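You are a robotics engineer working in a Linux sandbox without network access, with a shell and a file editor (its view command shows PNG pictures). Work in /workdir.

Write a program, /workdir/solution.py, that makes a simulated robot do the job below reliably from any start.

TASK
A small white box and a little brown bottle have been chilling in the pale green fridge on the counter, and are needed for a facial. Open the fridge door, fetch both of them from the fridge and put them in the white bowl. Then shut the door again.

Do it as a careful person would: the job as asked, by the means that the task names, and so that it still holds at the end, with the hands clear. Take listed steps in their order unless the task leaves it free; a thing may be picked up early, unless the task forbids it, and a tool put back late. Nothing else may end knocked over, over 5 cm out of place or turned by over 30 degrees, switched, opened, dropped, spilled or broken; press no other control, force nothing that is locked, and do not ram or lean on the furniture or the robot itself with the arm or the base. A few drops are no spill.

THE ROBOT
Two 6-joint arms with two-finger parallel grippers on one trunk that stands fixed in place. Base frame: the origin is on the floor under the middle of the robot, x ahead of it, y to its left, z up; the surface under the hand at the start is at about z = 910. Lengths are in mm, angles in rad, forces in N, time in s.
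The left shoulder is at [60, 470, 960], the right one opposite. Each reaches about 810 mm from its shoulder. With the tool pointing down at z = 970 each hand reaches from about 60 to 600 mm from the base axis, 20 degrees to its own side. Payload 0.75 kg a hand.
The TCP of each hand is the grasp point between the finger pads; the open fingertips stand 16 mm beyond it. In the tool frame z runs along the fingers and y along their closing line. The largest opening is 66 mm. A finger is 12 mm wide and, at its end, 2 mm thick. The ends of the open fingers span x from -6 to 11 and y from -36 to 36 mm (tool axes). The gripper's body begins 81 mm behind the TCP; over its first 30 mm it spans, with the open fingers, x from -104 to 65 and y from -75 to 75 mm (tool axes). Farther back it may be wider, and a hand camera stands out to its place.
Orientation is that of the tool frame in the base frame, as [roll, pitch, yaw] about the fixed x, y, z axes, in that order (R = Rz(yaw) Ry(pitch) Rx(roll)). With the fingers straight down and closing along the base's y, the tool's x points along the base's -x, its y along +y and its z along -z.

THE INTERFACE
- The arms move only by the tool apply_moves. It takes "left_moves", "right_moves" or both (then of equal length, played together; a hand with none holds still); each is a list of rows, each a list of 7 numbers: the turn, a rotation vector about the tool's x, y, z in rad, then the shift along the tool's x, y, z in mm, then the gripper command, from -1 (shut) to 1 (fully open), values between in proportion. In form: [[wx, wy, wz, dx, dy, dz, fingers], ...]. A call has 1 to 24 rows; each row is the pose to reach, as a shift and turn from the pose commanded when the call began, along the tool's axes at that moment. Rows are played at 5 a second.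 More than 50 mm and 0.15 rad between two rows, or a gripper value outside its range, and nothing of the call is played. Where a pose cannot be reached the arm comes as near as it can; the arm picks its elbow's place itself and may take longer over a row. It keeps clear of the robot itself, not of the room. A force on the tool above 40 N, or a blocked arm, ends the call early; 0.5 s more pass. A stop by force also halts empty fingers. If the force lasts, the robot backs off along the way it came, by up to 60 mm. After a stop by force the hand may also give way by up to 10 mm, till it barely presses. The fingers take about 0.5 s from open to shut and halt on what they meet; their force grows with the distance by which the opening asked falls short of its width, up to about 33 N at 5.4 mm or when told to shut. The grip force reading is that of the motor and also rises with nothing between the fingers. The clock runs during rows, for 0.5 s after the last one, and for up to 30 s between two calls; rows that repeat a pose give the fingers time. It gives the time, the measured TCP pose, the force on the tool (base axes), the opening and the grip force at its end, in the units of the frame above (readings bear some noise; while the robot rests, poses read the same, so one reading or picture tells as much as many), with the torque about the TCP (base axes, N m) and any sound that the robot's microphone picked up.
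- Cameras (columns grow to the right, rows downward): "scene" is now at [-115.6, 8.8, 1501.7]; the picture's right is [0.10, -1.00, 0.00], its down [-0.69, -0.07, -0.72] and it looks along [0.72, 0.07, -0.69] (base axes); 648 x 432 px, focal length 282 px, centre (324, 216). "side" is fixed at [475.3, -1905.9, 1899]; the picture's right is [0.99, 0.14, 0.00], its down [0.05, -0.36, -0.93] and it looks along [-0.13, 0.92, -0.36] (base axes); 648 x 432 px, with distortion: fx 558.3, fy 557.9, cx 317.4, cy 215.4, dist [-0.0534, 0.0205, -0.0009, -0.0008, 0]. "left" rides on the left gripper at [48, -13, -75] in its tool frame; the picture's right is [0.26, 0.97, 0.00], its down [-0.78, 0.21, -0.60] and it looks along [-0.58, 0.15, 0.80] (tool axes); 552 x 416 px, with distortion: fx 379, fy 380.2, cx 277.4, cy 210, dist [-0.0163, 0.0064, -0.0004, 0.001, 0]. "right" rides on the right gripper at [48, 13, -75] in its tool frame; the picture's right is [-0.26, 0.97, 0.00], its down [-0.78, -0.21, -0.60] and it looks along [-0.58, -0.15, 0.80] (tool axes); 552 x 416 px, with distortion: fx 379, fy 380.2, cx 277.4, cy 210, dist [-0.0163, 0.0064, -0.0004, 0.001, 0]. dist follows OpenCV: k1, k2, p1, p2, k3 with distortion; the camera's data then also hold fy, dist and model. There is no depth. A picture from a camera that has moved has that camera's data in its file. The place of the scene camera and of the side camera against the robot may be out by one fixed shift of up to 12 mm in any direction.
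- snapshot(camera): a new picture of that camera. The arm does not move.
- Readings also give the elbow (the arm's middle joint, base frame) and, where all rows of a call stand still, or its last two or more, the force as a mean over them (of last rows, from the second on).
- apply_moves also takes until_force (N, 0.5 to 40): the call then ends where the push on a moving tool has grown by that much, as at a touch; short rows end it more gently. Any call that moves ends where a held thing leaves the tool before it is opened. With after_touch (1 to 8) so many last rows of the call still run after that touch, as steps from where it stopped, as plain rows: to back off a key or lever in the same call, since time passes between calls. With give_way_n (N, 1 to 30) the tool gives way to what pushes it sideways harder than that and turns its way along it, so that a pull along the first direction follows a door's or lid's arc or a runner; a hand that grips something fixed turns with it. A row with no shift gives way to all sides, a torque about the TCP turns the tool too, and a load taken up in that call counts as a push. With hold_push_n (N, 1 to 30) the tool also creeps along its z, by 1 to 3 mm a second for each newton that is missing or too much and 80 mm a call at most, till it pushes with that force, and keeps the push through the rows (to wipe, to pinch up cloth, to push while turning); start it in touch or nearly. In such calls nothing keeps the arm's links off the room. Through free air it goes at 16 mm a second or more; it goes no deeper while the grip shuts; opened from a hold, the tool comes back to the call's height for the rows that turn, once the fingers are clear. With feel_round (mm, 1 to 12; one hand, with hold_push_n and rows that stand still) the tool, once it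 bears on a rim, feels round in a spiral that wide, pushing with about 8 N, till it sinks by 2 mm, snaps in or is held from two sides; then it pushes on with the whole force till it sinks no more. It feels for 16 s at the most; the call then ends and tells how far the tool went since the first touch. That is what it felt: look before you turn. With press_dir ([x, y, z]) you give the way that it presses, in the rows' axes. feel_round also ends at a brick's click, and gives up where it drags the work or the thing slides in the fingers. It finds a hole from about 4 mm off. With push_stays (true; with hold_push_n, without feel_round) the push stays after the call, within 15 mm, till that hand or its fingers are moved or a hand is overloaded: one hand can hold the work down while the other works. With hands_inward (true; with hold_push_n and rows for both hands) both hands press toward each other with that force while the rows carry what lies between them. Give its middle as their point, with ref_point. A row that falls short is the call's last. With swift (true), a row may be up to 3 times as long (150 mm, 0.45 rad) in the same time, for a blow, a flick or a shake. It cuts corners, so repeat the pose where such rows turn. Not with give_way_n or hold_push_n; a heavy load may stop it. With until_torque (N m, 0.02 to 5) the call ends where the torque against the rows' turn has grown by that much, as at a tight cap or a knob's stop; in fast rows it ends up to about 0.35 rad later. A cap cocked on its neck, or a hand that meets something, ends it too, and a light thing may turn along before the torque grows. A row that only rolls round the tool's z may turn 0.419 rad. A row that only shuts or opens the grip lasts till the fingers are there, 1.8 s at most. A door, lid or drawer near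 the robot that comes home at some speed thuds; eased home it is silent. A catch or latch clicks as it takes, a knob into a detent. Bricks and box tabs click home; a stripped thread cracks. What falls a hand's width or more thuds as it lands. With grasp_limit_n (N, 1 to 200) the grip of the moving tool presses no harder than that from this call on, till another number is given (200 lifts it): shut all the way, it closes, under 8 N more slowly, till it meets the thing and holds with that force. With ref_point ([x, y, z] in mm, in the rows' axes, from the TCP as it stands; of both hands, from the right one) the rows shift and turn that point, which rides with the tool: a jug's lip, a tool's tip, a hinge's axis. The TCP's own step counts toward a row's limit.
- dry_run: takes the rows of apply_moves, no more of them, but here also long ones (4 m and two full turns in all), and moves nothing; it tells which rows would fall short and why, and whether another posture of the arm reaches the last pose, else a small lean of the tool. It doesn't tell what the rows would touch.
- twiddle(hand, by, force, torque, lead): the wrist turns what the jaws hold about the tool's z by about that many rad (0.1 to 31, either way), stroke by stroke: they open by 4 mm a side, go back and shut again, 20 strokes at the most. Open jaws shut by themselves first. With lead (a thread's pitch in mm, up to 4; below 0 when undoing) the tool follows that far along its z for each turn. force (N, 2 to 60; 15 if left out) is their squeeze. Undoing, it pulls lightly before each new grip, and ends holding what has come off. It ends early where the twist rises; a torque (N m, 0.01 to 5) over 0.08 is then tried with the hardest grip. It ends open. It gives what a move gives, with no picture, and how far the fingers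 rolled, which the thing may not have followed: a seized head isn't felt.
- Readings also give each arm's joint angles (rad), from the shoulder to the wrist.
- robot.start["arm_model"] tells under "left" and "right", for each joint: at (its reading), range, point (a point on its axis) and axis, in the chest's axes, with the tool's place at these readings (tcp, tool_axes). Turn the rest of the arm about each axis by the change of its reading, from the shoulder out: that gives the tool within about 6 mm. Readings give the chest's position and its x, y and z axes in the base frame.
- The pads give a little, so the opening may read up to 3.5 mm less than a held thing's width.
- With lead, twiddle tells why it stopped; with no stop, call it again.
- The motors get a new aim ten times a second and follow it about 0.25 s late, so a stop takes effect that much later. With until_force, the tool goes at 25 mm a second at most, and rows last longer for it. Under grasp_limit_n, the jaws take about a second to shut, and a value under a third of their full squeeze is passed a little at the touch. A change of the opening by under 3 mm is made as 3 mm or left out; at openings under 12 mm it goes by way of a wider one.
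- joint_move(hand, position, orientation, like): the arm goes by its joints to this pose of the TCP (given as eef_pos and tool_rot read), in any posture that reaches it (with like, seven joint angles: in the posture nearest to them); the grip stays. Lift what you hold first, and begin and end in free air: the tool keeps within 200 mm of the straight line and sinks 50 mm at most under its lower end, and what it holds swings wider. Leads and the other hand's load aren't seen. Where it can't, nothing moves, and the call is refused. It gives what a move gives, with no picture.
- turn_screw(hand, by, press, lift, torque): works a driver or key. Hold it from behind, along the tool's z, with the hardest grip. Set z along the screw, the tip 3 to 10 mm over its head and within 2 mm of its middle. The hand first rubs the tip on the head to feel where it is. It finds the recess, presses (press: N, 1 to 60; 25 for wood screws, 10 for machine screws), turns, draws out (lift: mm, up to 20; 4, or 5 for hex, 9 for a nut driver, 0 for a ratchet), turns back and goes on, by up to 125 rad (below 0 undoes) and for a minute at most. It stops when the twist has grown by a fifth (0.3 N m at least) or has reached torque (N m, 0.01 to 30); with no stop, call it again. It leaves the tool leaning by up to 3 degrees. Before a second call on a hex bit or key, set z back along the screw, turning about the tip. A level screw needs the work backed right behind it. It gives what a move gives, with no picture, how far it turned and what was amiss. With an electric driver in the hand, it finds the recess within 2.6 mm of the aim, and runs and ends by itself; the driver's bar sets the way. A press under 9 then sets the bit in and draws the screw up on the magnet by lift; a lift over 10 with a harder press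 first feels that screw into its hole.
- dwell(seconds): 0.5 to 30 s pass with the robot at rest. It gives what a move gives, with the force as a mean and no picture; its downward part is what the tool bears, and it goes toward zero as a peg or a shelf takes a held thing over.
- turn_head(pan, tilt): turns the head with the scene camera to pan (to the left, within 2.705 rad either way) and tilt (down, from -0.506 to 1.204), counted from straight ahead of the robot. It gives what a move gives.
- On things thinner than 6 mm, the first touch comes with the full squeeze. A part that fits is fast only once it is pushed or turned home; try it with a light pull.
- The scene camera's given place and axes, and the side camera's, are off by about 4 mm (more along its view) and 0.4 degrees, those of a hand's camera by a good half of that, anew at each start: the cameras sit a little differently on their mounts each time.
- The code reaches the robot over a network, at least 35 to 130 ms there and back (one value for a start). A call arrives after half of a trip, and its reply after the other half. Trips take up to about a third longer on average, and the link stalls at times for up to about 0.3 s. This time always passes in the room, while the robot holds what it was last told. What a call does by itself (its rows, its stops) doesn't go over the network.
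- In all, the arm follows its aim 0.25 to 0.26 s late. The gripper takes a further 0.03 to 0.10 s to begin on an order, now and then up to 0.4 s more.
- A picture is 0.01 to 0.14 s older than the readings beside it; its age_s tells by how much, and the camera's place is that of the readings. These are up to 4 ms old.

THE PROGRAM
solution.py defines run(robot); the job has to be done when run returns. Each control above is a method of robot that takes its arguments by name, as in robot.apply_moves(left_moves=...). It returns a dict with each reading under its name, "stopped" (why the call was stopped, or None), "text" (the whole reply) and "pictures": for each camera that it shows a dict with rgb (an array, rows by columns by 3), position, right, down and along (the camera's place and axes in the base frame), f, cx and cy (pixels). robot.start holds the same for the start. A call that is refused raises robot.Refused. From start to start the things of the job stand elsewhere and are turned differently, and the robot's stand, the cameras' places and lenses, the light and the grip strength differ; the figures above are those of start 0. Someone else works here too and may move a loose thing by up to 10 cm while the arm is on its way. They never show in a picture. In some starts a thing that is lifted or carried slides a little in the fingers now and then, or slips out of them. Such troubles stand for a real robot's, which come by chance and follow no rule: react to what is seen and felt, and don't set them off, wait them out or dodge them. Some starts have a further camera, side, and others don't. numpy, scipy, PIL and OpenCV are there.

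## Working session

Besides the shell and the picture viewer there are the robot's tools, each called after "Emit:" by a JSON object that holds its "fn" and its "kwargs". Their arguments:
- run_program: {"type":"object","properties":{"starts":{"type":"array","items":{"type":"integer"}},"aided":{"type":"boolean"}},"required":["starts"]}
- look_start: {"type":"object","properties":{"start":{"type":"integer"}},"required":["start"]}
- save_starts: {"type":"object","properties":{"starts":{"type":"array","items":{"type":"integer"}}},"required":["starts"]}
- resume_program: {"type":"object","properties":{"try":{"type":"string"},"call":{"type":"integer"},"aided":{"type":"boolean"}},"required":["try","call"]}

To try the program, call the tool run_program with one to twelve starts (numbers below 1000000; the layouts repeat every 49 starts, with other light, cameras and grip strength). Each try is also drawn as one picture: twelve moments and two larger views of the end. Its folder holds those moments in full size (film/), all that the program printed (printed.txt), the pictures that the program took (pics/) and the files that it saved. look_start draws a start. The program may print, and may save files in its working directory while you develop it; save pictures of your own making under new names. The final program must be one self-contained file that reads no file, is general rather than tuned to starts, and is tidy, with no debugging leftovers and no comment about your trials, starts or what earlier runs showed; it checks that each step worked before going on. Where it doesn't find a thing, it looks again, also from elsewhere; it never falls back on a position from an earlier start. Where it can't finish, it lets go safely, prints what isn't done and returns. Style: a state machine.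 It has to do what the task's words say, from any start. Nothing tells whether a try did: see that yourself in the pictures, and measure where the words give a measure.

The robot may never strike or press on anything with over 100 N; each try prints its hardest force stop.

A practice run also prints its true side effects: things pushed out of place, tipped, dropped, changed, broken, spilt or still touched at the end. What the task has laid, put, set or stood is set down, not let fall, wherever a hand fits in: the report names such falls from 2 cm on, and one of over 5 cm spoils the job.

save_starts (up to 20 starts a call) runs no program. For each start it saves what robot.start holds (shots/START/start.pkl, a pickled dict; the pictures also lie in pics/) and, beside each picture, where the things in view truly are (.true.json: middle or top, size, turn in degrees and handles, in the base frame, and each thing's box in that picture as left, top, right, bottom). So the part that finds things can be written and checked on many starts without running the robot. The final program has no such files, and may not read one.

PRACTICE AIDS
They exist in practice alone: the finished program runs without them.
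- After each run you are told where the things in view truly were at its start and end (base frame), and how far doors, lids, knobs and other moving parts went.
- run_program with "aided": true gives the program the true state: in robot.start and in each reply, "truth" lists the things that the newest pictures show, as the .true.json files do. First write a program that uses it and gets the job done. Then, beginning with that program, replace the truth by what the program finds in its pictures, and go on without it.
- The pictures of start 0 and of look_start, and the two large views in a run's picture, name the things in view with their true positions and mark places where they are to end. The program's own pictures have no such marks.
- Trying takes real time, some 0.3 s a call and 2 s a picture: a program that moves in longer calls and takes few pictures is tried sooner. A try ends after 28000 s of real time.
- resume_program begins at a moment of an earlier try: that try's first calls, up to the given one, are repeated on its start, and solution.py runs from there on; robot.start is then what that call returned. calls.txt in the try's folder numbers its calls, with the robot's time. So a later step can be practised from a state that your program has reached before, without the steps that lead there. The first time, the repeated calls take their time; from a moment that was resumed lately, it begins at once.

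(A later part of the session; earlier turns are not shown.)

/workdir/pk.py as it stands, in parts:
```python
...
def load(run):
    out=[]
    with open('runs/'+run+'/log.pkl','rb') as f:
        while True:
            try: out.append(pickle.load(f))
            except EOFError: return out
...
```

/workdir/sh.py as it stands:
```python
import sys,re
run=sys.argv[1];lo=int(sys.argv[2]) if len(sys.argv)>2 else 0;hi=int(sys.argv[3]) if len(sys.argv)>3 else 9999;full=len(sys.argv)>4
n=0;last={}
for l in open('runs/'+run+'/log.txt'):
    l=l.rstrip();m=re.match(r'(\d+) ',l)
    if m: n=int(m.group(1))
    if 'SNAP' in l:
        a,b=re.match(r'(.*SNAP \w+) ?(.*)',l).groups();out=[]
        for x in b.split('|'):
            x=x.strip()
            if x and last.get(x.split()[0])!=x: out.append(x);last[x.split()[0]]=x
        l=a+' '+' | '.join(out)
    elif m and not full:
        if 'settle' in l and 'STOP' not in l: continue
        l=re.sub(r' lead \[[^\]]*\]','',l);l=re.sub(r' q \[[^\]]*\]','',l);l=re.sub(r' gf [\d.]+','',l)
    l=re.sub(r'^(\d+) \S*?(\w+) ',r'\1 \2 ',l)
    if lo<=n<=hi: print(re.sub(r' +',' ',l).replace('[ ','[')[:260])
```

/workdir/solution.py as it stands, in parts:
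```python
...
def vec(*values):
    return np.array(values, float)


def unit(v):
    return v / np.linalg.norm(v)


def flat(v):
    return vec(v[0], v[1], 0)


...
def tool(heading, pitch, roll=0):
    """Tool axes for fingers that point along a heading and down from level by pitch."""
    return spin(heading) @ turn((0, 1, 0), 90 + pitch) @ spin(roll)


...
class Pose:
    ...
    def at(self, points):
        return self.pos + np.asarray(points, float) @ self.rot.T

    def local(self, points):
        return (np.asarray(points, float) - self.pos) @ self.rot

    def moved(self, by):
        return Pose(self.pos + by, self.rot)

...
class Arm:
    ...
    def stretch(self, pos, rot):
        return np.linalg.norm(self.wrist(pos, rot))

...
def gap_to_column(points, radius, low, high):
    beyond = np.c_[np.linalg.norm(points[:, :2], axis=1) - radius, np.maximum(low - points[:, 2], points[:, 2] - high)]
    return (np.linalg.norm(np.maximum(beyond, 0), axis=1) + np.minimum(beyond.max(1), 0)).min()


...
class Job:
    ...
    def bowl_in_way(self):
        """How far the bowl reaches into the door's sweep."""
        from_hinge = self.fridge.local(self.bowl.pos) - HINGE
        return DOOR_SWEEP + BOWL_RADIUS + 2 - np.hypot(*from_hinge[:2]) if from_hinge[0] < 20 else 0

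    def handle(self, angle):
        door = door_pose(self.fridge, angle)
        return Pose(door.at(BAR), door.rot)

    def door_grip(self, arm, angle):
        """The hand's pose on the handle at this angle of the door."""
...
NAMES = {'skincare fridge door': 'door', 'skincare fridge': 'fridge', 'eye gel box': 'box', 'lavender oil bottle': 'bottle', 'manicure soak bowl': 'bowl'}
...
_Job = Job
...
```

```bash
cd /workdir && python3 sh.py 025_start12 60 270 | cut -c1-220 | grep -v "advance\|swing\|press_home" | head -190
```

```text
60 carry l t80 at [490.7 -23.1 1054.1] err [1.8 -0.2 -10.7] F [-7.7 16.1 -7.2] w 11.8
61 carry l t82 at [475.2 -22.9 1052.3] err [4.8 -4.3 -24.5] F [14.7 -24.5 1.7] w 11.8
 INJECT drop bottle (3, 0.9)
62 carry l t83 at [418.9 -11.1 1082.7] err [5.4 -6. -19.3] F [10.2 -21.8 1.3] w 11.8
63 carry l t84 at [418.7 -9.5 1082.5] err [5.2 -4.4 -19.5] F [7.4 -21.1 -0.1] w 11.8
64 carry l t86 at [382.3 -3.3 1104. ] err [4.5 -6.6 -13.8] F [6.7 -18. -0.1] w 60.5 heard: thud
65 carry l t87 at [358.8 1.6 1127.4] err [4.4 -7.2 -15.4] F [3.1 -9.8 -3.8] w 60.5
66 grip l t90 at [357.7 2.2 1128.8] err [3.3 -6.6 -14. ] F [3.8 -15.4 0. ] w 0.0
67 carry l t92 at [407. -4.1 1106.6] err [-0.2 -0.5 1.8] F [-6.7 18.7 -6.4] w 0.0
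!! lift: the bottle slipped out of the fingers
== find_item
68 grip l t94 at [408. -3.9 1106.2] err [0.8 -0.3 1.4] F [-2.5 2.8 1.9] w 46.2
69 withdraw l t95 at [335.6 6.1 1151.1] err [4.3 -8.1 -13.7] F [4.5 -12.7 0.9] w 46.2
70 withdraw l t97 at [298.7 197. 1190.6] err [1.6 -7.7 2.3] F [2.4 -11.2 7.1] w 46.2
71 travel l t98 at [279.7 293.7 1199.5] err [-0.3 -6.3 -0.5] F [2.6 -8.8 7.2] w 46.2
72 overview SNAP scene bottle [464, -24, 952] 86.0 49 | box [500, -70, 1010] 91.0
 see_bowl [353.4 218.6 910. ] q1.00 s0.70
 see_cabinet [624.4 -40.7 910. ] 1.1 q0.60 s0.41
 see_in_fridge bottle [586.7 51.6 1004.5] s0.18
 see_in_fridge box [500.9 -67. 1010.5] s0.54
== search
73 sight_bowl l t100 at [294.2 206.3 1080.9] err [0.6 1.1 3. ] F [0.5 -2.1 5.7] w 65.9
74 overview SNAP scene 
 see_bowl [353.2 216.9 910. ] q0.93 s0.55
75 look SNAP left 
 spot_bowl [-15. -26.4 8.2] [-2.7 -1.5 -0. ] q0.99
 marks bottle 0
76 withdraw l t102 at [215.2 225.4 1134.5] err [0.2 -1.8 -5.5] F [2.1 -2.3 -7.6] w 65.9
77 travel l t103 at [279.7 296.8 1194.9] err [-0.3 -3.2 -5.1] F [-2.8 -1.4 -7.1] w 65.9
78 overview SNAP scene 
 see_anywhere bottle False True 456 [460. -44. 924.5] [1. 0.3 0. ] s0.21 q0.50
 see_anywhere bottle False False 633 [468. -32. 956.5] [0. 0. 1.] s0.31 q0.64
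 see_anywhere bottle True True 677 [528.3 -34.5 972.5] [-1. 0. 0.] s0.15 q0.35
 see_anywhere bottle True False 427 [539.3 17.7 1004.5] [0. 0. 1.] s0.01 q0.00
79 travel l t104 at [280.1 297.4 1195.5] err [0.1 -2.6 -4.5] F [-1.5 -2.9 -5.5] w 65.9
== pick
 plan bottle merit -4.0 -25 30.0 room 4 stretch 527
80 pick l t108 at [372.6 -19. 1032. ] err [-2.3 1.4 -4.8] F [-6.1 13.6 0.2] w 65.9
82 look SNAP left 
 item [-10.4 -21.4 4.9] [11.9 8.8 0.4] q0.44
83 pick l t110 at [420.5 -36.8 1004.8] err [0.8 1.4 -1.9] F [-9.5 16. -1.2] w 65.9
85 look SNAP left 
 item [-18.4 -14.3 5.1] [24.9 30.8 -0.9] q0.59
86 pick l t113 at [440. -45.7 986.4] err [-1.3 -0.1 -0.7] F [-9.6 16.6 -0.3] w 46.2
87 look SNAP left 
 item [-20.7 -11.5 4.3] [29.8 38.2 -0.7] q0.63
88 pick l t115 at [459.5 -53.4 976. ] err [-0.6 -0.5 4.5] F [-9.4 16. 2.2] w 46.2
91 grip l t119 at [456.1 -59. 976. ] err [-4. -6.1 4.5] F [-3.5 2.4 8.4] w 14.7
== lift
92 carry l t120 at [455.9 -55.6 977. ] err [-1.8 -3.8 -24.5] F [0.6 -0.6 -4.2] w 14.5
94 carry l t124 at [454.4 -48.7 1069.3] err [6.1 -1.3 -22.2] F [1.4 -0.8 -9.2] w 14.5
== place
95 withdraw l t125 at [384.9 -19.8 1143. ] err [7.2 -5.3 -8.5] F [9.7 -21.2 5.1] w 14.5
96 withdraw l t127 at [318.1 190.5 1192.1] err [5.5 -4.7 8.3] F [3.9 -10.2 5.5] w 14.5
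97 travel l t128 at [281.2 295. 1198. ] err [1.2 -5. -2. ] F [4.9 -8.5 6.9] w 14.5
98 carry l t130 at [278.6 301.8 1070.6] err [-1.4 1.8 5.4] F [-3. -0.3 5.7] w 14.5
99 carry l t131 at [262.9 218. 1063. ] err [0.5 6. -2.2] F [-2.3 9.2 -4. ] w 14.5
100 overview SNAP scene bottle [257, 238, 1037] 147.0 54 | box [502, -76, 1010] 96.0
 see_bowl [354.1 217.2 910. ] q0.97 s0.61
101 look SNAP left bottle [257, 238, 1036] 147.0 54
 held [-5.4 2.8 2.5] [-0.2 54. 0.9] q0.46
 spot_bowl [-15.8 -27. 8. ] [-3.3 -2.1 -0. ] q1.00
102 carry l t133 at [390.1 177.8 1059.2] err [-3.1 3.4 -3.1] F [-8. 8.4 -1.8] w 14.5
103 overview SNAP scene bottle [398, 200, 1035] 152.0 35
 see_bowl [352.6 217. 910. ] q0.68 s0.42
104 look SNAP left bottle [398, 199, 1034] 152.0 35
 held [-3.4 2.4 2. ] [-0. 46.2 -1.9] q0.50
 spot_bowl [-15.8 -27. 8. ] [7.8 -0.1 0. ] q0.02
105 carry l t136 at [388.3 173.5 1038.3] err [-1.5 -2.7 30.8] F [-8.8 4.6 35.2] w 14.5
106 settle l t137 at [387.4 173.7 1039.7] err [-2.4 -2.5 32.2] F [-1.4 1.2 -2.1] w 14.3 STOP stopped in row 2 (left hand): the force on the tool passed its limit at 40 N (the readings are from after the
108 carry l t141 at [388.4 169.5 1039.7] err [-4.3 -5.9 57.2] F [0.7 -1.1 0.5] w 14.3 STOP stopped in row 10 (left hand): the force on the tool passed its limit at 40 N (the readings are from after the
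109 carry l t143 at [388.9 169.9 1040.7] err [-3.8 -5.5 58.2] F [0.4 -0.8 -0.8] w 14.3 STOP stopped in row 8 (left hand): the force on the tool passed its limit at 40 N (the readings are from after the
110 carry l t145 at [389.9 170.8 1041.3] err [-2.8 -4.6 58.8] F [-0.3 -0.8 -1.7] w 14.3 STOP stopped in row 9 (left hand): the force on the tool passed its limit at 40 N (the readings are from after the
111 carry l t148 at [390.7 171.1 1041.2] err [-2. -4.3 58.7] F [-0.4 -1.1 -0.5] w 14.3 STOP stopped in row 9 (left hand): the force on the tool passed its limit at 40 N (the readings are from after the
!! place: the left arm was stopped: stopped in row 9 (left hand): the force on the tool passed its limit at 40 N (the readings are from after the stop); the commanded pose is now the measured one
== place
112 withdraw l t150 at [305. 197.9 1130.1] err [-0.1 0.3 -9.9] F [0.2 -2. -9.1] w 14.3
113 travel l t151 at [279.2 295.4 1198.4] err [-0.8 -4.6 -1.6] F [0.6 -1.9 -7.4] w 14.3
114 carry l t153 at [279.1 300.6 1073. ] err [-0.9 0.6 8. ] F [-3.3 0.4 5.5] w 14.3
115 carry l t154 at [261.9 217.7 1066.8] err [0.2 6.3 1.8] F [-1.9 9.4 -4.3] w 14.3
116 overview SNAP scene bowl [390, 193, 938] -37.0 | bottle [253, 239, 1044] 128.0 63
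 see_bowl [395.3 197.8 910. ] q0.98 s0.67
117 look SNAP left bottle [253, 238, 1044] 128.0 63
 held [-4. 2.7 -0.7] [-0. 59.2 1.6] q0.44
 spot_bowl [-16.8 -28.4 9.2] [-3. -1.7 -0. ] q0.93
118 carry l t157 at [437. 155.7 1060. ] err [-3.2 2.3 2.5] F [-8. 8.7 -0.3] w 14.3
119 overview SNAP scene bottle [441, 179, 1038] 141.0 44
 see_bowl [392. 198.8 910. ] q0.77 s0.40
120 look SNAP left 
 held [-3.7 2.1 0.9] [-0.6 57.6 -0.2] q0.47
 spot_bowl [-16.8 -28.4 9.2] [3.7 -6.6 0. ] q0.02
121 carry l t160 at [439.2 153.2 1049.4] err [0.2 -0.9 48.4] F [-1.3 1.3 -0.5] w 14.3 STOP stopped in row 4 (left hand): the force on the tool passed its limit at 40 N (the readings are from after the
122 carry l t161 at [436.2 149.1 1043. ] err [-2.8 -5. 42. ] F [-8.6 4.5 33.6] w 14.5
123 settle l t162 at [436.3 149.3 1045.1] err [-2.7 -4.8 44.1] F [-2.6 2.2 -0.6] w 14.5 STOP stopped in row 2 (left hand): the force on the tool passed its limit at 40 N (the readings are from after the
125 carry l t166 at [434.8 144.1 1043.3] err [-7.1 -9.3 67.3] F [0.4 0.8 -0.8] w 14.3 STOP stopped in row 11 (left hand): the force on the tool passed its limit at 40 N (the readings are from after the
126 carry l t168 at [434.6 144.5 1044.3] err [-7.3 -8.9 68.3] F [-1.6 0. -2. ] w 14.3 STOP stopped in row 10 (left hand): the force on the tool passed its limit at 40 N (the readings are from after the
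127 carry l t171 at [434.6 144. 1044.6] err [-7.3 -9.4 68.6] F [-1.5 -0.1 -1. ] w 14.3 STOP stopped in row 10 (left hand): the force on the tool passed its limit at 40 N (the readings are from after the
128 carry l t174 at [434.6 144. 1044.5] err [-7.3 -9.4 68.5] F [-1. 0.5 -1.1] w 14.3 STOP stopped in row 10 (left hand): the force on the tool passed its limit at 40 N (the readings are from after the
!! place: the left arm was stopped: stopped in row 10 (left hand): the force on the tool passed its limit at 40 N (the readings are from after the stop); the commanded pose is now the measured one
== place
129 withdraw l t176 at [348.6 169.5 1127.3] err [0.1 0.2 -12.7] F [0.3 -1.7 -9.6] w 14.3
130 withdraw l t177 at [303.7 254.5 1177.2] err [0.9 -1.9 -2.8] F [6.7 -8.9 4. ] w 14.3
131 travel l t178 at [277.7 302.6 1203.2] err [-2.3 2.6 3.2] F [-3. 7.4 -10.1] w 14.3
132 carry l t180 at [278.1 300.9 1074.6] err [-1.9 0.9 8.4] F [-3.5 -0.1 6.1] w 14.3
133 carry l t181 at [267.6 203.2 1068.4] err [-1. 5.7 2.2] F [-1.3 9.6 -4.1] w 14.3
134 overview SNAP scene bowl [433, 180, 938] -39.0 | bottle [259, 224, 1046] 131.0 63
 see_bowl [439.1 186. 910. ] q0.88 s0.70
135 look SNAP left 
 held [-3.6 1.5 -0.8] [-3.2 59. 4.8] q0.43
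 spot_bowl [-17.5 -32.6 11.1] [-2.9 -1.2 0.1] q0.84
136 carry l t184 at [479.5 139.5 1064.6] err [-3. 2.8 5.1] F [-9.1 10.1 -0.2] w 14.3
137 overview SNAP scene bottle [483, 163, 1042] 144.0 44
 see_bowl [434. 187.1 910. ] q0.95 s0.38
138 look SNAP left 
 held [-4.3 1.8 1.4] [-0.4 57.8 -0.3] q0.51
 spot_bowl [-17.5 -32.6 11.1] [3.5 -6.1 0. ] q0.01
139 carry l t187 at [476.7 134.3 1041.8] err [-3.3 -5.9 37.8] F [-5.7 -0.2 28.3] w 14.7
142 carry l t190 at [488.5 147.7 1039.1] err [5.5 8.1 -22.9] F [-0.7 -1.1 -7.8] w 14.3
!! place: the hand doesn't get to the bowl
== place
143 withdraw l t192 at [404.8 165.6 1118.5] err [7.6 7.6 -21.5] F [2.3 -0.1 -9.2] w 14.3
144 withdraw l t193 at [326.9 258.5 1170.5] err [7.8 5.8 -9.5] F [7.8 -8.2 3.7] w 14.3
145 travel l t195 at [280.1 298.7 1198.2] err [0.1 -1.3 -1.8] F [2.6 -0.9 -8. ] w 14.3
146 carry l t196 at [279. 301.1 1076.3] err [-1. 1.1 8.2] F [-1.6 0.3 5.2] w 14.3
147 carry l t198 at [307.6 183.8 1072. ] err [-1.4 6.2 3.9] F [-4. 10. -4.1] w 14.3
148 overview SNAP scene bowl [460, 170, 938] -48.0 | bottle [299, 204, 1049] 131.0 64
 see_bowl [464.8 175.5 910. ] q0.94 s0.64
149 look SNAP left 
 held [-4.7 1.6 2.1] [-1.8 50.6 3.7] q0.40
 spot_bowl [-15.8 -30. 11.4] [-2.8 -1.2 -0.1] q0.72
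150 carry l t200 at [497.1 133.8 1071.9] err [-3.2 2.2 3.9] F [-10.4 10.7 -1. ] w 14.3
151 overview SNAP scene bottle [500, 157, 1049] 144.0 45
 see_bowl [462. 175.4 910. ] q0.88 s0.43
152 look SNAP left 
 held [-4. -0. 1.7] [-4.5 54.5 7.7] q0.37
 spot_bowl [-15.8 -30. 11.4] [-3.4 -6.2 -0. ] q0.02
153 carry l t203 at [466.8 137.5 1060.3] err [2. -1.2 -13.4] F [1.4 0.1 -8. ] w 14.3
154 overview SNAP scene bottle [457, 159, 1037] 130.0 65
 see_bowl [462.5 175.1 910. ] q0.73 s0.40
155 look SNAP left 
 held [-5.3 -0.1 -0.1] [-2.7 54.4 6.5] q0.39
 spot_bowl [-15.8 -30. 11.4] [10.9 1. -0.1] q0.13
156 carry l t206 at [502.1 125.8 1074.8] err [-0.9 -1. 9.8] F [1.2 -1.9 5.5] w 14.3
157 overview SNAP scene bottle [505, 149, 1051] 143.0 45
 see_bowl [461.2 176.3 910. ] q0.96 s0.50
158 look SNAP left 
 held [-4.4 1.8 1.3] [0. 53.8 -1.3] q0.48
 spot_bowl [-15.8 -30. 11.4] [0. 0. -0.] q0.00
159 carry l t208 at [502.4 128.1 1039.2] err [-3.5 -6.4 31.7] F [-4.9 -1. 20.8] w 14.7
162 carry l t212 at [515.7 140.7 1038.2] err [6.8 6.8 -27.3] F [0.1 -1. -9.9] w 14.3
!! place: the hand doesn't get to the bowl
== put_back
163 withdraw l t214 at [429.8 157.4 1117.7] err [7. 6.5 -22.3] F [3.1 0.4 -8.9] w 14.3
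164 withdraw l t215 at [335.3 256.8 1170.1] err [7.7 6.5 -9.9] F [7.5 -8.8 3.6] w 14.3
165 travel l t216 at [280.8 298.4 1198. ] err [0.8 -1.6 -2. ] F [2.3 -1.5 -8.6] w 14.3
166 travel l t218 at [337.2 244.1 1169.5] err [-2.8 4.1 9.5] F [-1.8 -1.7 6.3] w 14.3
167 carry l t222 at [448.6 -45.6 1095.7] err [0.3 1.8 4.2] F [-10.2 20.3 -7.4] w 14.3
168 carry l t224 at [457.8 -52.7 1011.5] err [0.1 -0.9 10. ] F [-0.1 -4.2 5.3] w 14.3
169 carry l t226 at [460.2 -53.7 981.9] err [0.1 -0.8 10.4] F [0.4 -3.3 5. ] w 14.3
== find_item
170 grip l t227 at [460.5 -53.5 981.5] err [0.4 -0.6 10. ] F [0.1 -0.1 3.3] w 46.2
171 withdraw l t229 at [391.1 -23.4 1123. ] err [1.6 -3.5 -17. ] F [0.6 0.2 -7.7] w 46.2
172 withdraw l t231 at [316.9 189.4 1182. ] err [0.4 -4. 2. ] F [4.4 -10. 4.5] w 46.2
173 travel l t232 at [279.2 296.2 1203.9] err [-0.8 -3.8 3.9] F [4.8 -6.9 5. ] w 46.2
174 overview SNAP scene bowl [488, 159, 938] -62.0 | bottle [461, -37, 950] 150.0 52 | box [503, -80, 1010] 111.0
 see_bowl [491.9 165.9 910. ] q0.95 s0.67
 see_cabinet [623.7 -42.3 910. ] 0.4 q0.62 s0.39
 see_in_fridge bottle [584.3 -129.6 1004.5] s0.18
 see_in_fridge box [508. -82.2 1010.5] s0.39
== search
175 sight_bowl l t235 at [429. 145.9 1086.1] err [-2.8 2.1 4.7] F [-7.9 10. -1.3] w 65.9
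176 overview SNAP scene 
 see_bowl [510.3 170. 910. ] q0.67 s0.41
177 look SNAP left 
 spot_bowl [-34.5 -33.6 8.3] [-1.8 -1.7 0. ] q0.97
 marks bottle 1
178 withdraw l t237 at [352.6 155.9 1133.8] err [1.1 -2.3 -6.2] F [2.4 -1.8 -8.9] w 65.9
179 withdraw l t238 at [305.3 248.9 1183.7] err [1.5 -3.8 3.7] F [4.9 -8. 5.4] w 65.9
180 travel l t239 at [280. 297.7 1199.2] err [0. -2.3 -0.8] F [2.6 -1.4 -7.4] w 65.9
181 overview SNAP scene 
 see_anywhere bottle False True 2947 [472. -64. 924.5] [-0.7 0.7 0. ] s0.18 q0.61
 see_anywhere bottle False False 2953 [464. -44. 956.5] [0. 0. 1.] s0.29 q0.60
 see_anywhere bottle True True 1127 [515.6 -31.1 972.5] [-0.9 -0.5 0. ] s0.16 q0.21
 see_anywhere bottle True False 850 [568.3 -130.7 1004.5] [0. 0. 1.] s0.13 q0.34
182 travel l t240 at [279.5 298.5 1199.9] err [-0.5 -1.5 -0.1] F [2.1 -2.1 -5.5] w 65.9
== pick
 plan bottle merit -1.1 -5 50.0 room 8 stretch 600
183 pick l t244 at [379.8 -50.6 1066.8] err [-1.4 -0.6 11.2] F [0.8 -3.2 6.1] w 65.9
186 look SNAP left 
 item [7.1 -14. 6.8] [6.4 -0.5 -0. ] q0.37
```

```bash
cd /workdir && cat x5.py; cat t29.py | head -60; cat ed.py; python3 sh.py 026_start10 | cut -c1-200 | head -70
```

```text
class Job(Job):
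    def open_door(self):
        arm = self.left
        self.take_handle(arm)
        for mode in ('steady', 'tug', 'swift'):
            self.overview(); f0 = np.array(TR['door']['centre']); start = arm.pos.copy()
            pos, rot = self.door_grip(arm, 0)
            way = unit(flat(self.handle(0).pos - self.fridge.pos))
            if mode == 'steady': self.draw_steadily(arm)
            elif mode == 'tug': arm.try_follow([(pos + way * 24, rot)], step=48)
            else: arm.try_follow([(pos + way * 14, rot)], step=48)
            st = arm.stopped
            self.overview(); a1 = TR['door'].get('now')
            arm.try_follow([self.door_grip(arm, 8)], step=8); self.angle = 8.0
            self.overview(); a2 = TR['door'].get('now')
            arm.heard_click = False
            self.swing(arm, 6); self.press_home(arm); arm.relax()
            self.overview()
            log('RESULT', mode, a1, a2, 'stop' if st else '', 'click', arm.heard_click, 'door moved', np.array(TR['door']['centre']) - f0, TR['door'].get('now'))
        self.leave_handle()
        return None
import pickle,numpy as np
import solution as S, pk
S.log=lambda *a:None
class R: start=pickle.load(open('shots/0/start.pkl','rb')); Refused=Exception
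j=S._Job(R)
for f in ((620,-50),(670,0),(670,50),(720,50),(620,-150),(670,-50),(720,0),(620,50),(670,-100)):
    j.fridge=S.Pose(S.vec(*f,910)); h=j.handle(0).at(S.GRIP_ON_BAR)
    print(f,'right (20,20) %.0f'%j.right.stretch(h,S.tool(20,20)),'used %.0f'%j.right.stretch(*j.door_grip(j.right,0)),'at28 %.0f'%j.right.stretch(*j.door_grip(j.right,28)),
      'left0 %.0f lee %.0f'%(j.left.stretch(*j.door_grip(j.left,0)),j.left.leeway(*j.door_grip(j.left,0))),'left28 %.0f lee %.0f'%(j.left.stretch(*j.door_grip(j.left,28)),j.left.leeway(*j.door_grip(j.left,28))))
import re
for s in (4,20,18,10,44,12,16,19):
    run='026_start%d'%s; L=[x for x in pk.load(run) if x[1]=='scene']
    f=[float(v) for v in re.search(r'fridge \[\s*(\S+)\s+(\S+)\s+\S+\s*\] (\S+)',open('runs/'+run+'/log.txt').read().split('   fridge',1)[1].join(['fridge',''])).groups()]
    out=[]
    for k in range(3):
        res=[]
        for tag,cam,d in (L[2+4*k],L[4+4*k]):
            v=S.View(d['pictures']['scene'])
            for side in ('left','right'):
                a=getattr(j,side); a.pos,a.rot=d['arms'][side][:2]; q=np.array(d['arms'][side][3]); 
                a.elbow=a.shoulder+S.Rotation.from_euler('ZY',(-a.sign*q[0],q[1]+S.CRANK)).apply(S.UP*S.UPPER_ARM)
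                for l in a.links(): v.hide_black(l)
            j.fridge=S.Pose(S.vec(f[0],f[1],910),S.spin(f[2])); j.angle=8
            v.hide(S.door_pose(j.fridge,0).at(S.DOOR[0][1]))
            ok=j.see_cabinet(v); res.append((ok,j.fridge))
        out.append('%s%s %s %.1f'%('y' if res[0][0] else 'n','y' if res[1][0] else 'n',(res[1][1].pos-res[0][1].pos)[:2],res[1][1].yaw-res[0][1].yaw))
    print(s,' | '.join(out))

def sub(path,a,b,cnt=1):
    s=open(path).read(); assert s.count(a)>=1,(path,a); assert cnt!=1 or s.count(a)==1,(path,a,s.count(a)); open(path,'w').write(s.replace(a,b))
def between(path,a,b,new):
    s=open(path).read(); i=s.index(a); j=s.index(b,i) if b else len(s); open(path,'w').write(s[:i]+new+s[j:])
A='src/a_head.py';B='src/b_vision.py';C='src/c_arm.py';D='src/d_job.py'
== survey
1 travel l t1 at [261.9 450.3 1202.9] err [1.9 0.3 2.9] F [7.7 -0.2 11.9] w 66.0
2 travel r t3 at [261.4 -449.3 1204.7] err [1.4 0.7 4.7] F [8.6 1.1 13.9] w 66.0
4 overview SNAP scene door [463, -149, 1070] 0.0 | bowl [345, 131, 938] 146.0 | fridge [620, -150, 1065] -90.0
 fridge [637.4 -150.2 910. ] 0.2 q0.89 s0.68
 see_bowl [362.6 132.4 910. ] q1.00 s0.70
5 joint_move l t6 at [281.1 297.1 1199.3] err [21.1 -152.9 -0.7] F [3.5 -8.9 8.2] w 66.0
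6 sight_bowl l t8 at [320.1 150.9 1073.7] err [-1.1 0.8 3.7] F [-2.2 -0.2 6.1] w 66.0
7 overview SNAP scene 
 see_bowl [361.8 131.3 910. ] q1.00 s0.54
8 look SNAP left 
 spot_bowl [-9.4 9.7 -3.9] [0.1 1.7 0. ] q1.00
9 withdraw l t10 at [246.5 180.1 1130.5] err [0.3 -2. -9.5] F [2.8 -2.3 -8.2] w 66.0
10 travel l t12 at [280.1 295.2 1194.3] err [0.1 -4.8 -5.7] F [0.3 -1.3 -8.1] w 66.0
== clear_way
 lack -87.1
== open_door
11 joint_move l t14 at [258.7 450.2 1200.7] err [-21.3 150.2 0.7] F [-5. -0.6 -12.7] w 66.0
 far look 230 leeway 44
12 sight_handle l t17 at [202.9 2. 1066.5] err [1.2 2.2 -4.6] F [0.8 17.8 -5.8] w 66.0
13 look SNAP left 
 handle far [-9.4 14. -10.5] q0.69
14 sight_handle l t20 at [332. -14. 1081.2] err [-0.9 -0.3 -1.9] F [-2.1 -1.2 3.7] w 66.0
15 look SNAP left 
 handle near [-2.4 14.7 -3.6] q0.80 shift [-9.3 15.1 0. ]
16 sight_handle l t21 at [370.5 -16.9 1066.5] err [-0.8 1. -6.3] F [-4.7 17.2 -2. ] w 66.0
18 look SNAP left 
 handle near [-4.6 14.1 -2.5] q0.88 shift [-9.4 14.4 0. ]
19 take_handle l t23 at [403.1 -22.8 1062. ] err [-1.6 0.4 -1.7] F [-8.1 19.1 -0.9] w 32.1
20 take_handle l t24 at [427.3 -25.9 1055.8] err [-1.4 0.5 -1.5] F [-8.9 19.5 -1.7] w 32.1
21 grip l t26 at [427.4 -27.8 1056.2] err [-1.3 -1.4 -1.1] F [-6.5 16.5 -0.2] w 11.7
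 anchor [-1.3 -1.4 0. ] shift [-10.6 13. 0. ] angle 0.0
22 overview SNAP scene door [463, -148, 1070] 0.0
23 draw_steadily l t27 at [427.3 -27.7 1056.2] err [1.1 -1.5 -1.1] F [4.1 -6.4 4. ] w 11.7
 advance 0.1 R 7.6 T 0.5 draw 2.0 swivel 0.0
24 draw_steadily l t28 at [427.3 -27.6 1056.2] err [2.3 -3.1 -1.1] F [8.2 -13.6 5.2] w 11.7
 advance 0.1 R 15.8 T 1.5 draw 4.1 swivel 0.0
25 draw_steadily l t28 at [427.1 -27.4 1056.3] err [5.1 -1.8 -1. ] F [12.4 -18.6 5. ] w 11.7
 advance 0.3 R 22.3 T 1.1 draw 5.0 swivel -0.3
26 draw_steadily l t29 at [427. -27.4 1056.3] err [7.5 -0.1 -1. ] F [13.5 -21.8 5.2] w 11.7
 advance 0.4 R 25.6 T 2.1 draw 5.1 swivel -0.6
27 draw_steadily l t30 at [426.9 -27.4 1056.4] err [9.7 1.8 -0.9] F [10.2 -6.8 0.9] w 11.7
 advance 0.5 R 11.5 T -4.2 draw 4.9 swivel -0.8
28 draw_steadily l t31 at [426.9 -27.2 1056.4] err [11.1 0.1 -0.9] F [20.2 -27.5 5.5] w 11.7
 advance 0.5 R 34.1 T 0.1 draw 7.2 swivel -0.8
29 draw_steadily l t32 at [426.8 -27.1 1056.4] err [12.7 2.9 -0.9] F [19.7 -28.7 5.8] w 11.7
 advance 0.6 R 34.8 T 1.2 draw 6.0 swivel -1.1
30 draw_steadily l t32 at [426.6 -27.1 1056.4] err [14.4 5.5 -0.9] F [12.3 -0.7 -0.3] w 11.7
 advance 0.8 R 7.9 T -9.5 draw 4.9 swivel -1.4
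31 draw_steadily l t33 at [426.6 -27. 1056.4] err [15.8 3.6 -0.9] F [22.4 -29. 6.2] w 11.7
 advance 0.8 R 36.6 T -0.8 draw 7.4 swivel -1.4
32 draw_steadily l t34 at [426.4 -27. 1056.5] err [17.6 6.1 -0.8] F [18.3 -12.1 1.9] w 11.7
 advance 1.0 R 20.6 T -7.5 draw 6.5 swivel -1.7
33 draw_steadily l t35 at [426.1 -26.9 1056.5] err [18.4 4.5 -0.8] F [23.9 -25. 4.2] w 11.7
 advance 1.3 R 34.3 T -4.4 draw 8.5 swivel -1.7
34 draw_steadily l t36 at [417.2 -29. 1056.2] err [12. 4.2 -1.1] F [8.7 -12.8 4.9] w 11.7
 advance 10.2 R 15.5 T 0.6 draw 8.5 swivel -2.0
35 draw_steadily l t36 at [409.9 -30.1 1055.9] err [6.1 1. -1.4] F [7.5 -17.3 6.5] w 11.7
 advance 17.5 R 18.4 T 4.2 draw 11.0 swivel -2.0
36 draw_steadily l t37 at [405.3 -31.8 1055.9] err [3.4 4.6 -1.4] F [-7.9 26.4 0.2] w 11.7
37 draw_steadily l t38 at [400.4 -32.7 1056. ] err [1.6 1.9 -1.3] F [-4.8 21.2 -0.3] w 11.7
38 overview SNAP scene door [448, -148, 1070] 6.4
39 open_door l t39 at [393.2 -34.6 1055.7] err [-0.8 -0.3 -1.6] F [-5.4 20.7 -0.6] w 11.7
40 overview SNAP scene door [444, -148, 1070] 8.1
41 swing l t41 at [404.9 -32. 1055.5] err [2.6 0.2 -1.8] F [3. -15.5 5.8] w 11.7
42 press_home l t42 at [411.5 -30.6 1055.7] err [3. 0.3 -1.6] F [5.1 -15.9 6.1] w 11.7
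43 press_home l t43 at [416.7 -29.7 1055.7] err [3.2 0.2 -1.6] F [4.5 -16.1 5.4] w 11.4
44 press_home l t43 at [421.9 -28.6 1055.6] err [3.3 0.4 -1.7] F [6.3 -15.4 6. ] w 11.4
45 press_home l t44 at [428.1 -27.8 1055.8] err [1.2 -0.5 -1.5] F [2.3 -14.3 6.9] w 11.7 heard: click
46 relax l t45 at [428.2 -27.8 1055.7] err [0.1 0. -1.6] F [-1.8 -6.4 4.7] w 11.4
```

```bash
cd /workdir && cat pk.py | head -30; python3 pk.py 026_start10:13,15,18,22 && python3 t29.py 2>&1 | head -9
```

```text
import pickle,sys,cv2,numpy as np
def load(run):
    out=[]
    with open('runs/'+run+'/log.pkl','rb') as f:
        while True:
            try: out.append(pickle.load(f))
            except EOFError: return out
if __name__=='__main__':
    ims=[]
    for a in sys.argv[1:]:
        run,ns=a.split(':'); L=load(run)
        for n in ns.split(','):
            tag,cam,d=next(x for x in L if x[2]['n']==int(n))
            im=cv2.resize(np.asarray(d['pictures'][cam]['rgb'])[:,:,::-1].copy(),(460,330),interpolation=cv2.INTER_AREA)
            cv2.putText(im,run[4:]+' '+n,(4,16),0,0.5,(0,0,255),1); ims.append(im)
    while len(ims)%3: ims.append(ims[0]*0)
    cv2.imwrite('m.png',np.vstack([np.hstack(ims[i:i+3]) for i in range(0,len(ims),3)]))
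(620, -50) right (20,20) 528 used 527 at28 450 left0 445 lee 40 left28 516 lee 34
(670, 0) right (20,20) 591 used 571 at28 499 left0 426 lee 31 left28 478 lee 43
(670, 50) right (20,20) 635 used 576 at28 524 left0 388 lee 27 left28 433 lee 45
(720, 50) right (20,20) 655 used 600 at28 544 left0 418 lee 21 left28 448 lee 51
(620, -150) right (20,20) 442 used 442 at28 369 left0 533 lee 40 left28 612 lee -7
(670, -50) right (20,20) 547 used 547 at28 466 left0 466 lee 34 left28 525 lee 40
(720, 0) right (20,20) 612 used 567 at28 508 left0 454 lee 25 left28 492 lee 48
(620, 50) right (20,20) 618 used 567 at28 513 left0 362 lee 33 left28 422 lee 39
(670, -100) right (20,20) 506 used 505 at28 426 left0 508 lee 37 left28 572 lee 17
```

View /workdir/m.png

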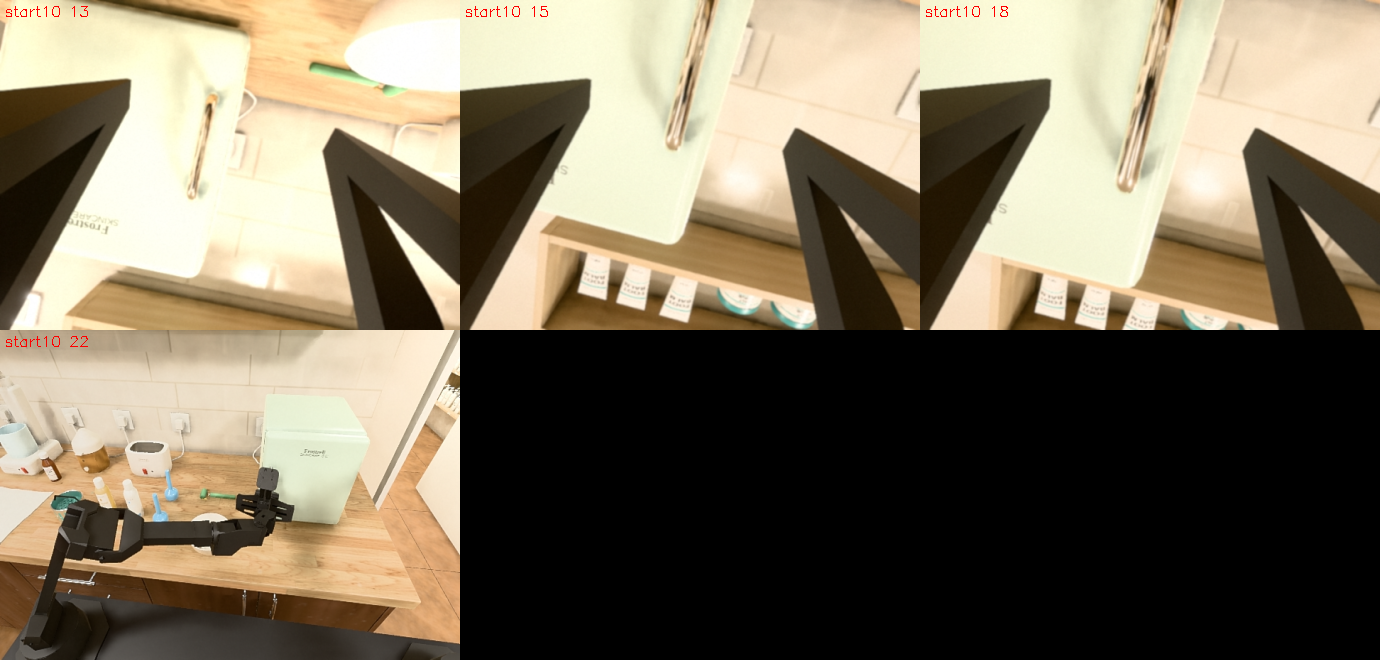

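```bash
cd /workdir && cat > t30.py <<'E'
import pickle,numpy as np,json,glob
import solution as S
S.log=lambda *a:None
class R: start=pickle.load(open('shots/0/start.pkl','rb')); Refused=Exception
j=S._Job(R)
for s in range(49):
    T={}
    for f in glob.glob('shots/%d/pics/*.true.json'%s):
        d=json.load(open(f)); d=d if isinstance(d,list) else d.get('things',d)
        for x in d:
            if x['name'] in S.NAMES: T[S.NAMES[x['name']]]=x
    f=np.array(T['fridge']['centre'],float); b=np.array(T['bowl']['centre'],float)
    j.fridge=S.Pose(S.vec(f[0]+8,f[1],910)); j.bowl=S.Pose(S.vec(b[0]+8,b[1],910))
    lack=j.bowl_in_way()
    if lack>0: j.bowl=j.bowl.moved(S.unit(S.flat(j.bowl.pos-j.fridge.at(S.HINGE)))*lack)
    far=j.right.stretch(j.handle(0).at(S.GRIP_ON_BAR),S.tool(20,20))
    if far<560: continue
    g=[]
    for a in (0,7,14,21,28):
        pos,rot=j.door_grip(j.left,a)
        g.append(min(S.gap_to_column(j.bowl.local(S.Pose(pos-rot[:,2]*back,rot).at(S.HAND_BODY)),48,0,112) for back in (0,30,60,100)))
    print(s,f[:2],b[:2],'lack %.0f'%lack,np.round(g))
E
python3 t30.py
```

```text
Traceback (most recent call last):
  File "/workdir/t30.py", line 12, in <module>
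    f=np.array(T['fridge']['centre'],float); b=np.array(T['bowl']['centre'],float)
               ~^^^^^^^^^^
KeyError: 'fridge'
```

```bash
cd /workdir && ls shots | tr '\n' ' '; ls shots/0 shots/0/pics; head -c 600 shots/0/pics/000_scene.true.json
```

```text
0 1 10 11 12 13 14 15 16 17 18 19 2 20 21 22 23 24 25 26 27 28 29 3 30 31 32 33 34 35 36 37 38 39 4 40 41 42 43 44 45 46 47 48 5 6 7 8 9 shots/0:
pics
start.pkl

shots/0/pics:
000_left.json
000_left.png
000_left.true.json
000_right.json
000_right.png
000_right.true.json
000_scene.json
000_scene.png
000_scene.true.json
000_side.json
000_side.png
000_side.true.json
{"time_s": 0.0, "things": [{"name": "skincare fridge door", "centre": [463.0, -49.0, 1070.0], "handles": [[422.0, 60.0, 1065.0]], "moves": "turns", "axis": [0.0, 0.0, 1.0], "pivot": [450.0, -182.0, 910.0], "now": 0.0, "shut_open": [0.0, 115.0], "box": [313, 119, 427, 226]}, {"name": "manicure soak bowl", "centre": [364.0, 211.0, 938.0], "size": [140.0, 133.0, 56.0], "yaw": 3.0, "tilt": 0, "foot_top_z": [910.0, 966.0], "box": [234, 210, 289, 256]}, {"name": "coconut oil bottle", "centre": [430.0, 510.0, 979.0], "size": [44.0, 42.0, 139.0], "yaw": -90.0, "tilt": 0, "foot_top_z": [910.0, 1049.0],
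```

```bash
cd /workdir && sed -i "s/f=np.array(T\['fridge'\]\['centre'\],float)/f=np.array(T['door']['centre'],float)+(157,0,0)/" t30.py && python3 t30.py
```

```text
1 [670.   1.] [487. 298.] lack -89 [ 94. 126. 161. 198. 237.]
4 [670.  51.] [412. 376.] lack -125 [ 90. 108. 135. 168. 204.]
8 [720.  51.] [520. 339.] lack -81 [ 78. 108. 143. 180. 218.]
9 [670.   1.] [367. 246.] lack -59 [ 38.  39.  53.  81. 116.]
16 [670.   1.] [454. 329.] lack -122 [102. 128. 160. 196. 233.]
17 [720.   1.] [404. 213.] lack -33 [ 7. 25. 37. 54. 86.]
18 [670.   1.] [384. 222.] lack -31 [ 20.  37.  47.  77. 112.]
19 [620.  51.] [385. 372.] lack -117 [ 90. 113. 143. 178. 215.]
20 [670.   1.] [365. 318.] lack -128 [ 82.  92. 112. 140. 173.]
23 [720.   1.] [403. 257.] lack -74 [ 45.  44.  57.  83. 116.]
25 [670.   1.] [438. 317.] lack -112 [ 86. 110. 141. 176. 214.]
26 [720.  51.] [487. 214.] lack 39 [ 13.  42.  69. 103. 139.]
31 [670.   1.] [405. 261.] lack -63 [ 40.  54.  81. 115. 152.]
33 [670.   1.] [375. 282.] lack -91 [ 54.  62.  83. 113. 148.]
36 [720.  51.] [464. 318.] lack -68 [ 44.  62.  91. 126. 163.]
38 [670.   1.] [487. 308.] lack -99 [101. 132. 167. 205. 243.]
39 [720.   1.] [410. 309.] lack -121 [ 75.  84. 102. 130. 163.]
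40 [720.  51.] [482. 227.] lack 25 [ 11.  40.  67. 101. 136.]
47 [670.   1.] [381. 234.] lack -43 [ 31.  37.  51.  82. 117.]
48 [720.  51.] [463. 212.] lack 35 [ -4.  21.  49.  79. 114.]
```

```bash
cd /workdir && for d in runs/0{19,20,21,22,23,24,25}_*; do awk -v d=$d '/press_home/{n++; h=$3; last=$0} /shut\?/{printf "%s %s n=%d %s | ", substr(d,6), h, n, $0; n=0} END{print ""}' $d/log.txt; done | sed 's/ \+/ /g' | grep shut | cut -c1-150; grep -h "see_cabinet" runs/0{19,20,24}_*/log.txt | awk '{print $(NF-1), $NF}' | sort | uniq -c | awk '{printf "%s%s ", $2,$3}' | fold -w 200
```

```text
019_start1 r n=6 shut? click True angle -3.1 | 
019_start10 r n=1 shut? click True angle -2.3 | 
019_start2 r n=5 shut? click True angle 0.9 | 
019_start26 l n=5 shut? click True angle 0.8 | 
019_start29 r n=3 shut? click True angle -1.2 | 
019_start3 r n=6 shut? click True angle 2.0 | 
019_start4 r n=4 shut? click True angle -2.9 | 
019_start46 r n=4 shut? click True angle 1.8 | 
019_start5 r n=4 shut? click True angle 0.6 | 
019_start6 r n=5 shut? click True angle 1.4 | 
019_start7 r n=4 shut? click True angle -0.4 | 
020_start10 r n=1 shut? click True angle -2.1 | 
020_start15 r n=7 shut? click True angle 0.3 | 
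020_start2 r n=6 shut? click True angle 0.5 | 
020_start44 r n=6 shut? click True angle 0.1 | 
020_start46 r n=4 shut? click True angle 1.5 | 
020_start48 l n=5 shut? click True angle -0.9 | 
020_start5 r n=5 shut? click True angle 0.3 | 
020_start57 l n=6 shut? click True angle -0.7 | 
020_start7 r n=4 shut? click True angle -0.4 | 
020_start85 l n=4 shut? click True angle 0.3 | 
020_start89 l n=4 shut? click True angle 0.3 | 
024_start0 r n=6 shut? click True angle -0.4 | 
024_start1 r n=4 shut? click True angle 1.1 | 
024_start11 r n=4 shut? click True angle -0.1 | 
024_start13 r n=13 shut? click False angle 0.8 | 
024_start2 r n=6 shut? click True angle 1.1 | 
024_start22 r n=3 shut? click True angle 0.3 | 
024_start3 r n=6 shut? click True angle 0.0 | 
025_start0 r n=6 shut? click True angle -0.6 | 
025_start12 r n=13 shut? click False angle 2.3 | 025_start12 r n=13 shut? click False angle -6.8 | 
025_start18 r n=7 shut? click True angle 0.5 | 
025_start23 r n=6 shut? click True angle -0.6 | 
q0.08s0.03 q0.11s0.06 q0.12s0.03 q0.13s0.05 q0.15s0.04 q0.35s0.25 q0.36s0.06 q0.36s0.26 q0.37s0.07 q0.37s0.24 q0.38s0.27 q0.39s0.29 q0.40s0.24 q0.41s0.24 q0.45s0.18 q0.54s0.29 q0.54s0.39 q0.56s0.43 q0
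.57s0.31 q0.57s0.40 q0.58s0.23 q0.58s0.31 q0.58s0.39 q0.59s0.40 q0.60s0.42 q0.60s0.45 q0.61s0.33 q0.61s0.36 q0.61s0.45 q0.61s0.46 q0.62s0.32 q0.62s0.34 q0.62s0.36 q0.62s0.45 q0.62s0.46 q0.62s0.48 q0.6
3s0.34 q0.64s0.30 q0.64s0.33 q0.64s0.34 q0.64s0.35 q0.65s0.33 q0.66s0.31 q0.66s0.32 q0.66s0.34 q0.66s0.36 q0.67s0.33 q0.68s0.34 q0.68s0.37 q0.68s0.49 q0.68s0.50 q0.69s0.20 q0.69s0.32 q0.69s0.34 q0.69s
0.50 q0.70s0.33 q0.70s0.36 q0.72s0.34 q0.72s0.35 q0.72s0.36 q0.72s0.50 q0.72s0.51 q0.72s0.52 q0.73s0.22 q0.73s0.35 q0.73s0.37 q0.73s0.50 q0.73s0.51 q0.73s0.52 q0.73s0.54 q0.73s0.55 q0.74s0.36 q0.74s0.
39 q0.74s0.40 q0.74s0.47 q0.74s0.51 q0.75s0.37 q0.75s0.39 q0.75s0.50 q0.75s0.52 q0.75s0.57 q0.75s0.58 q0.76s0.34 q0.76s0.36 q0.76s0.37 q0.76s0.51 q0.76s0.53 q0.76s0.54 q0.76s0.56 q0.77s0.39 q0.77s0.48
 q0.77s0.52 q0.77s0.54 q0.78s0.24 q0.78s0.37 q0.78s0.38 q0.78s0.54 q0.78s0.56 q0.79s0.24 q0.79s0.38 q0.80s0.38 q0.80s0.51 q0.81s0.36 q0.81s0.37 q0.81s0.38 q0.82s0.50 q0.82s0.53 q0.83s0.54 q0.84s0.47 q
0.84s0.49 q0.84s0.50 q0.84s0.51 q0.84s0.53 q0.84s0.55 q0.85s0.48 q0.85s0.50 q0.85s0.51 q0.85s0.53 q0.85s0.54 q0.85s0.55 q0.86s0.50 q0.86s0.51 q0.86s0.52 q0.86s0.53 q0.86s0.54 q0.86s0.55 q0.87s0.35 q0.
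87s0.53 q0.87s0.55 q0.87s0.56 q0.88s0.46 q0.88s0.48 q0.89s0.39 q0.89s0.48 q0.89s0.56 q0.90s0.38 q0.90s0.46 q0.90s0.49 q0.90s0.54 q0.91s0.50 q0.93s0.49 q0.93s0.52 q0.93s0.54 q0.93s0.56 q0.94s0.52 q0.95
s0.57 q0.96s0.55 q0.96s0.56 q0.96s0.57 q0.97s0.55 
```

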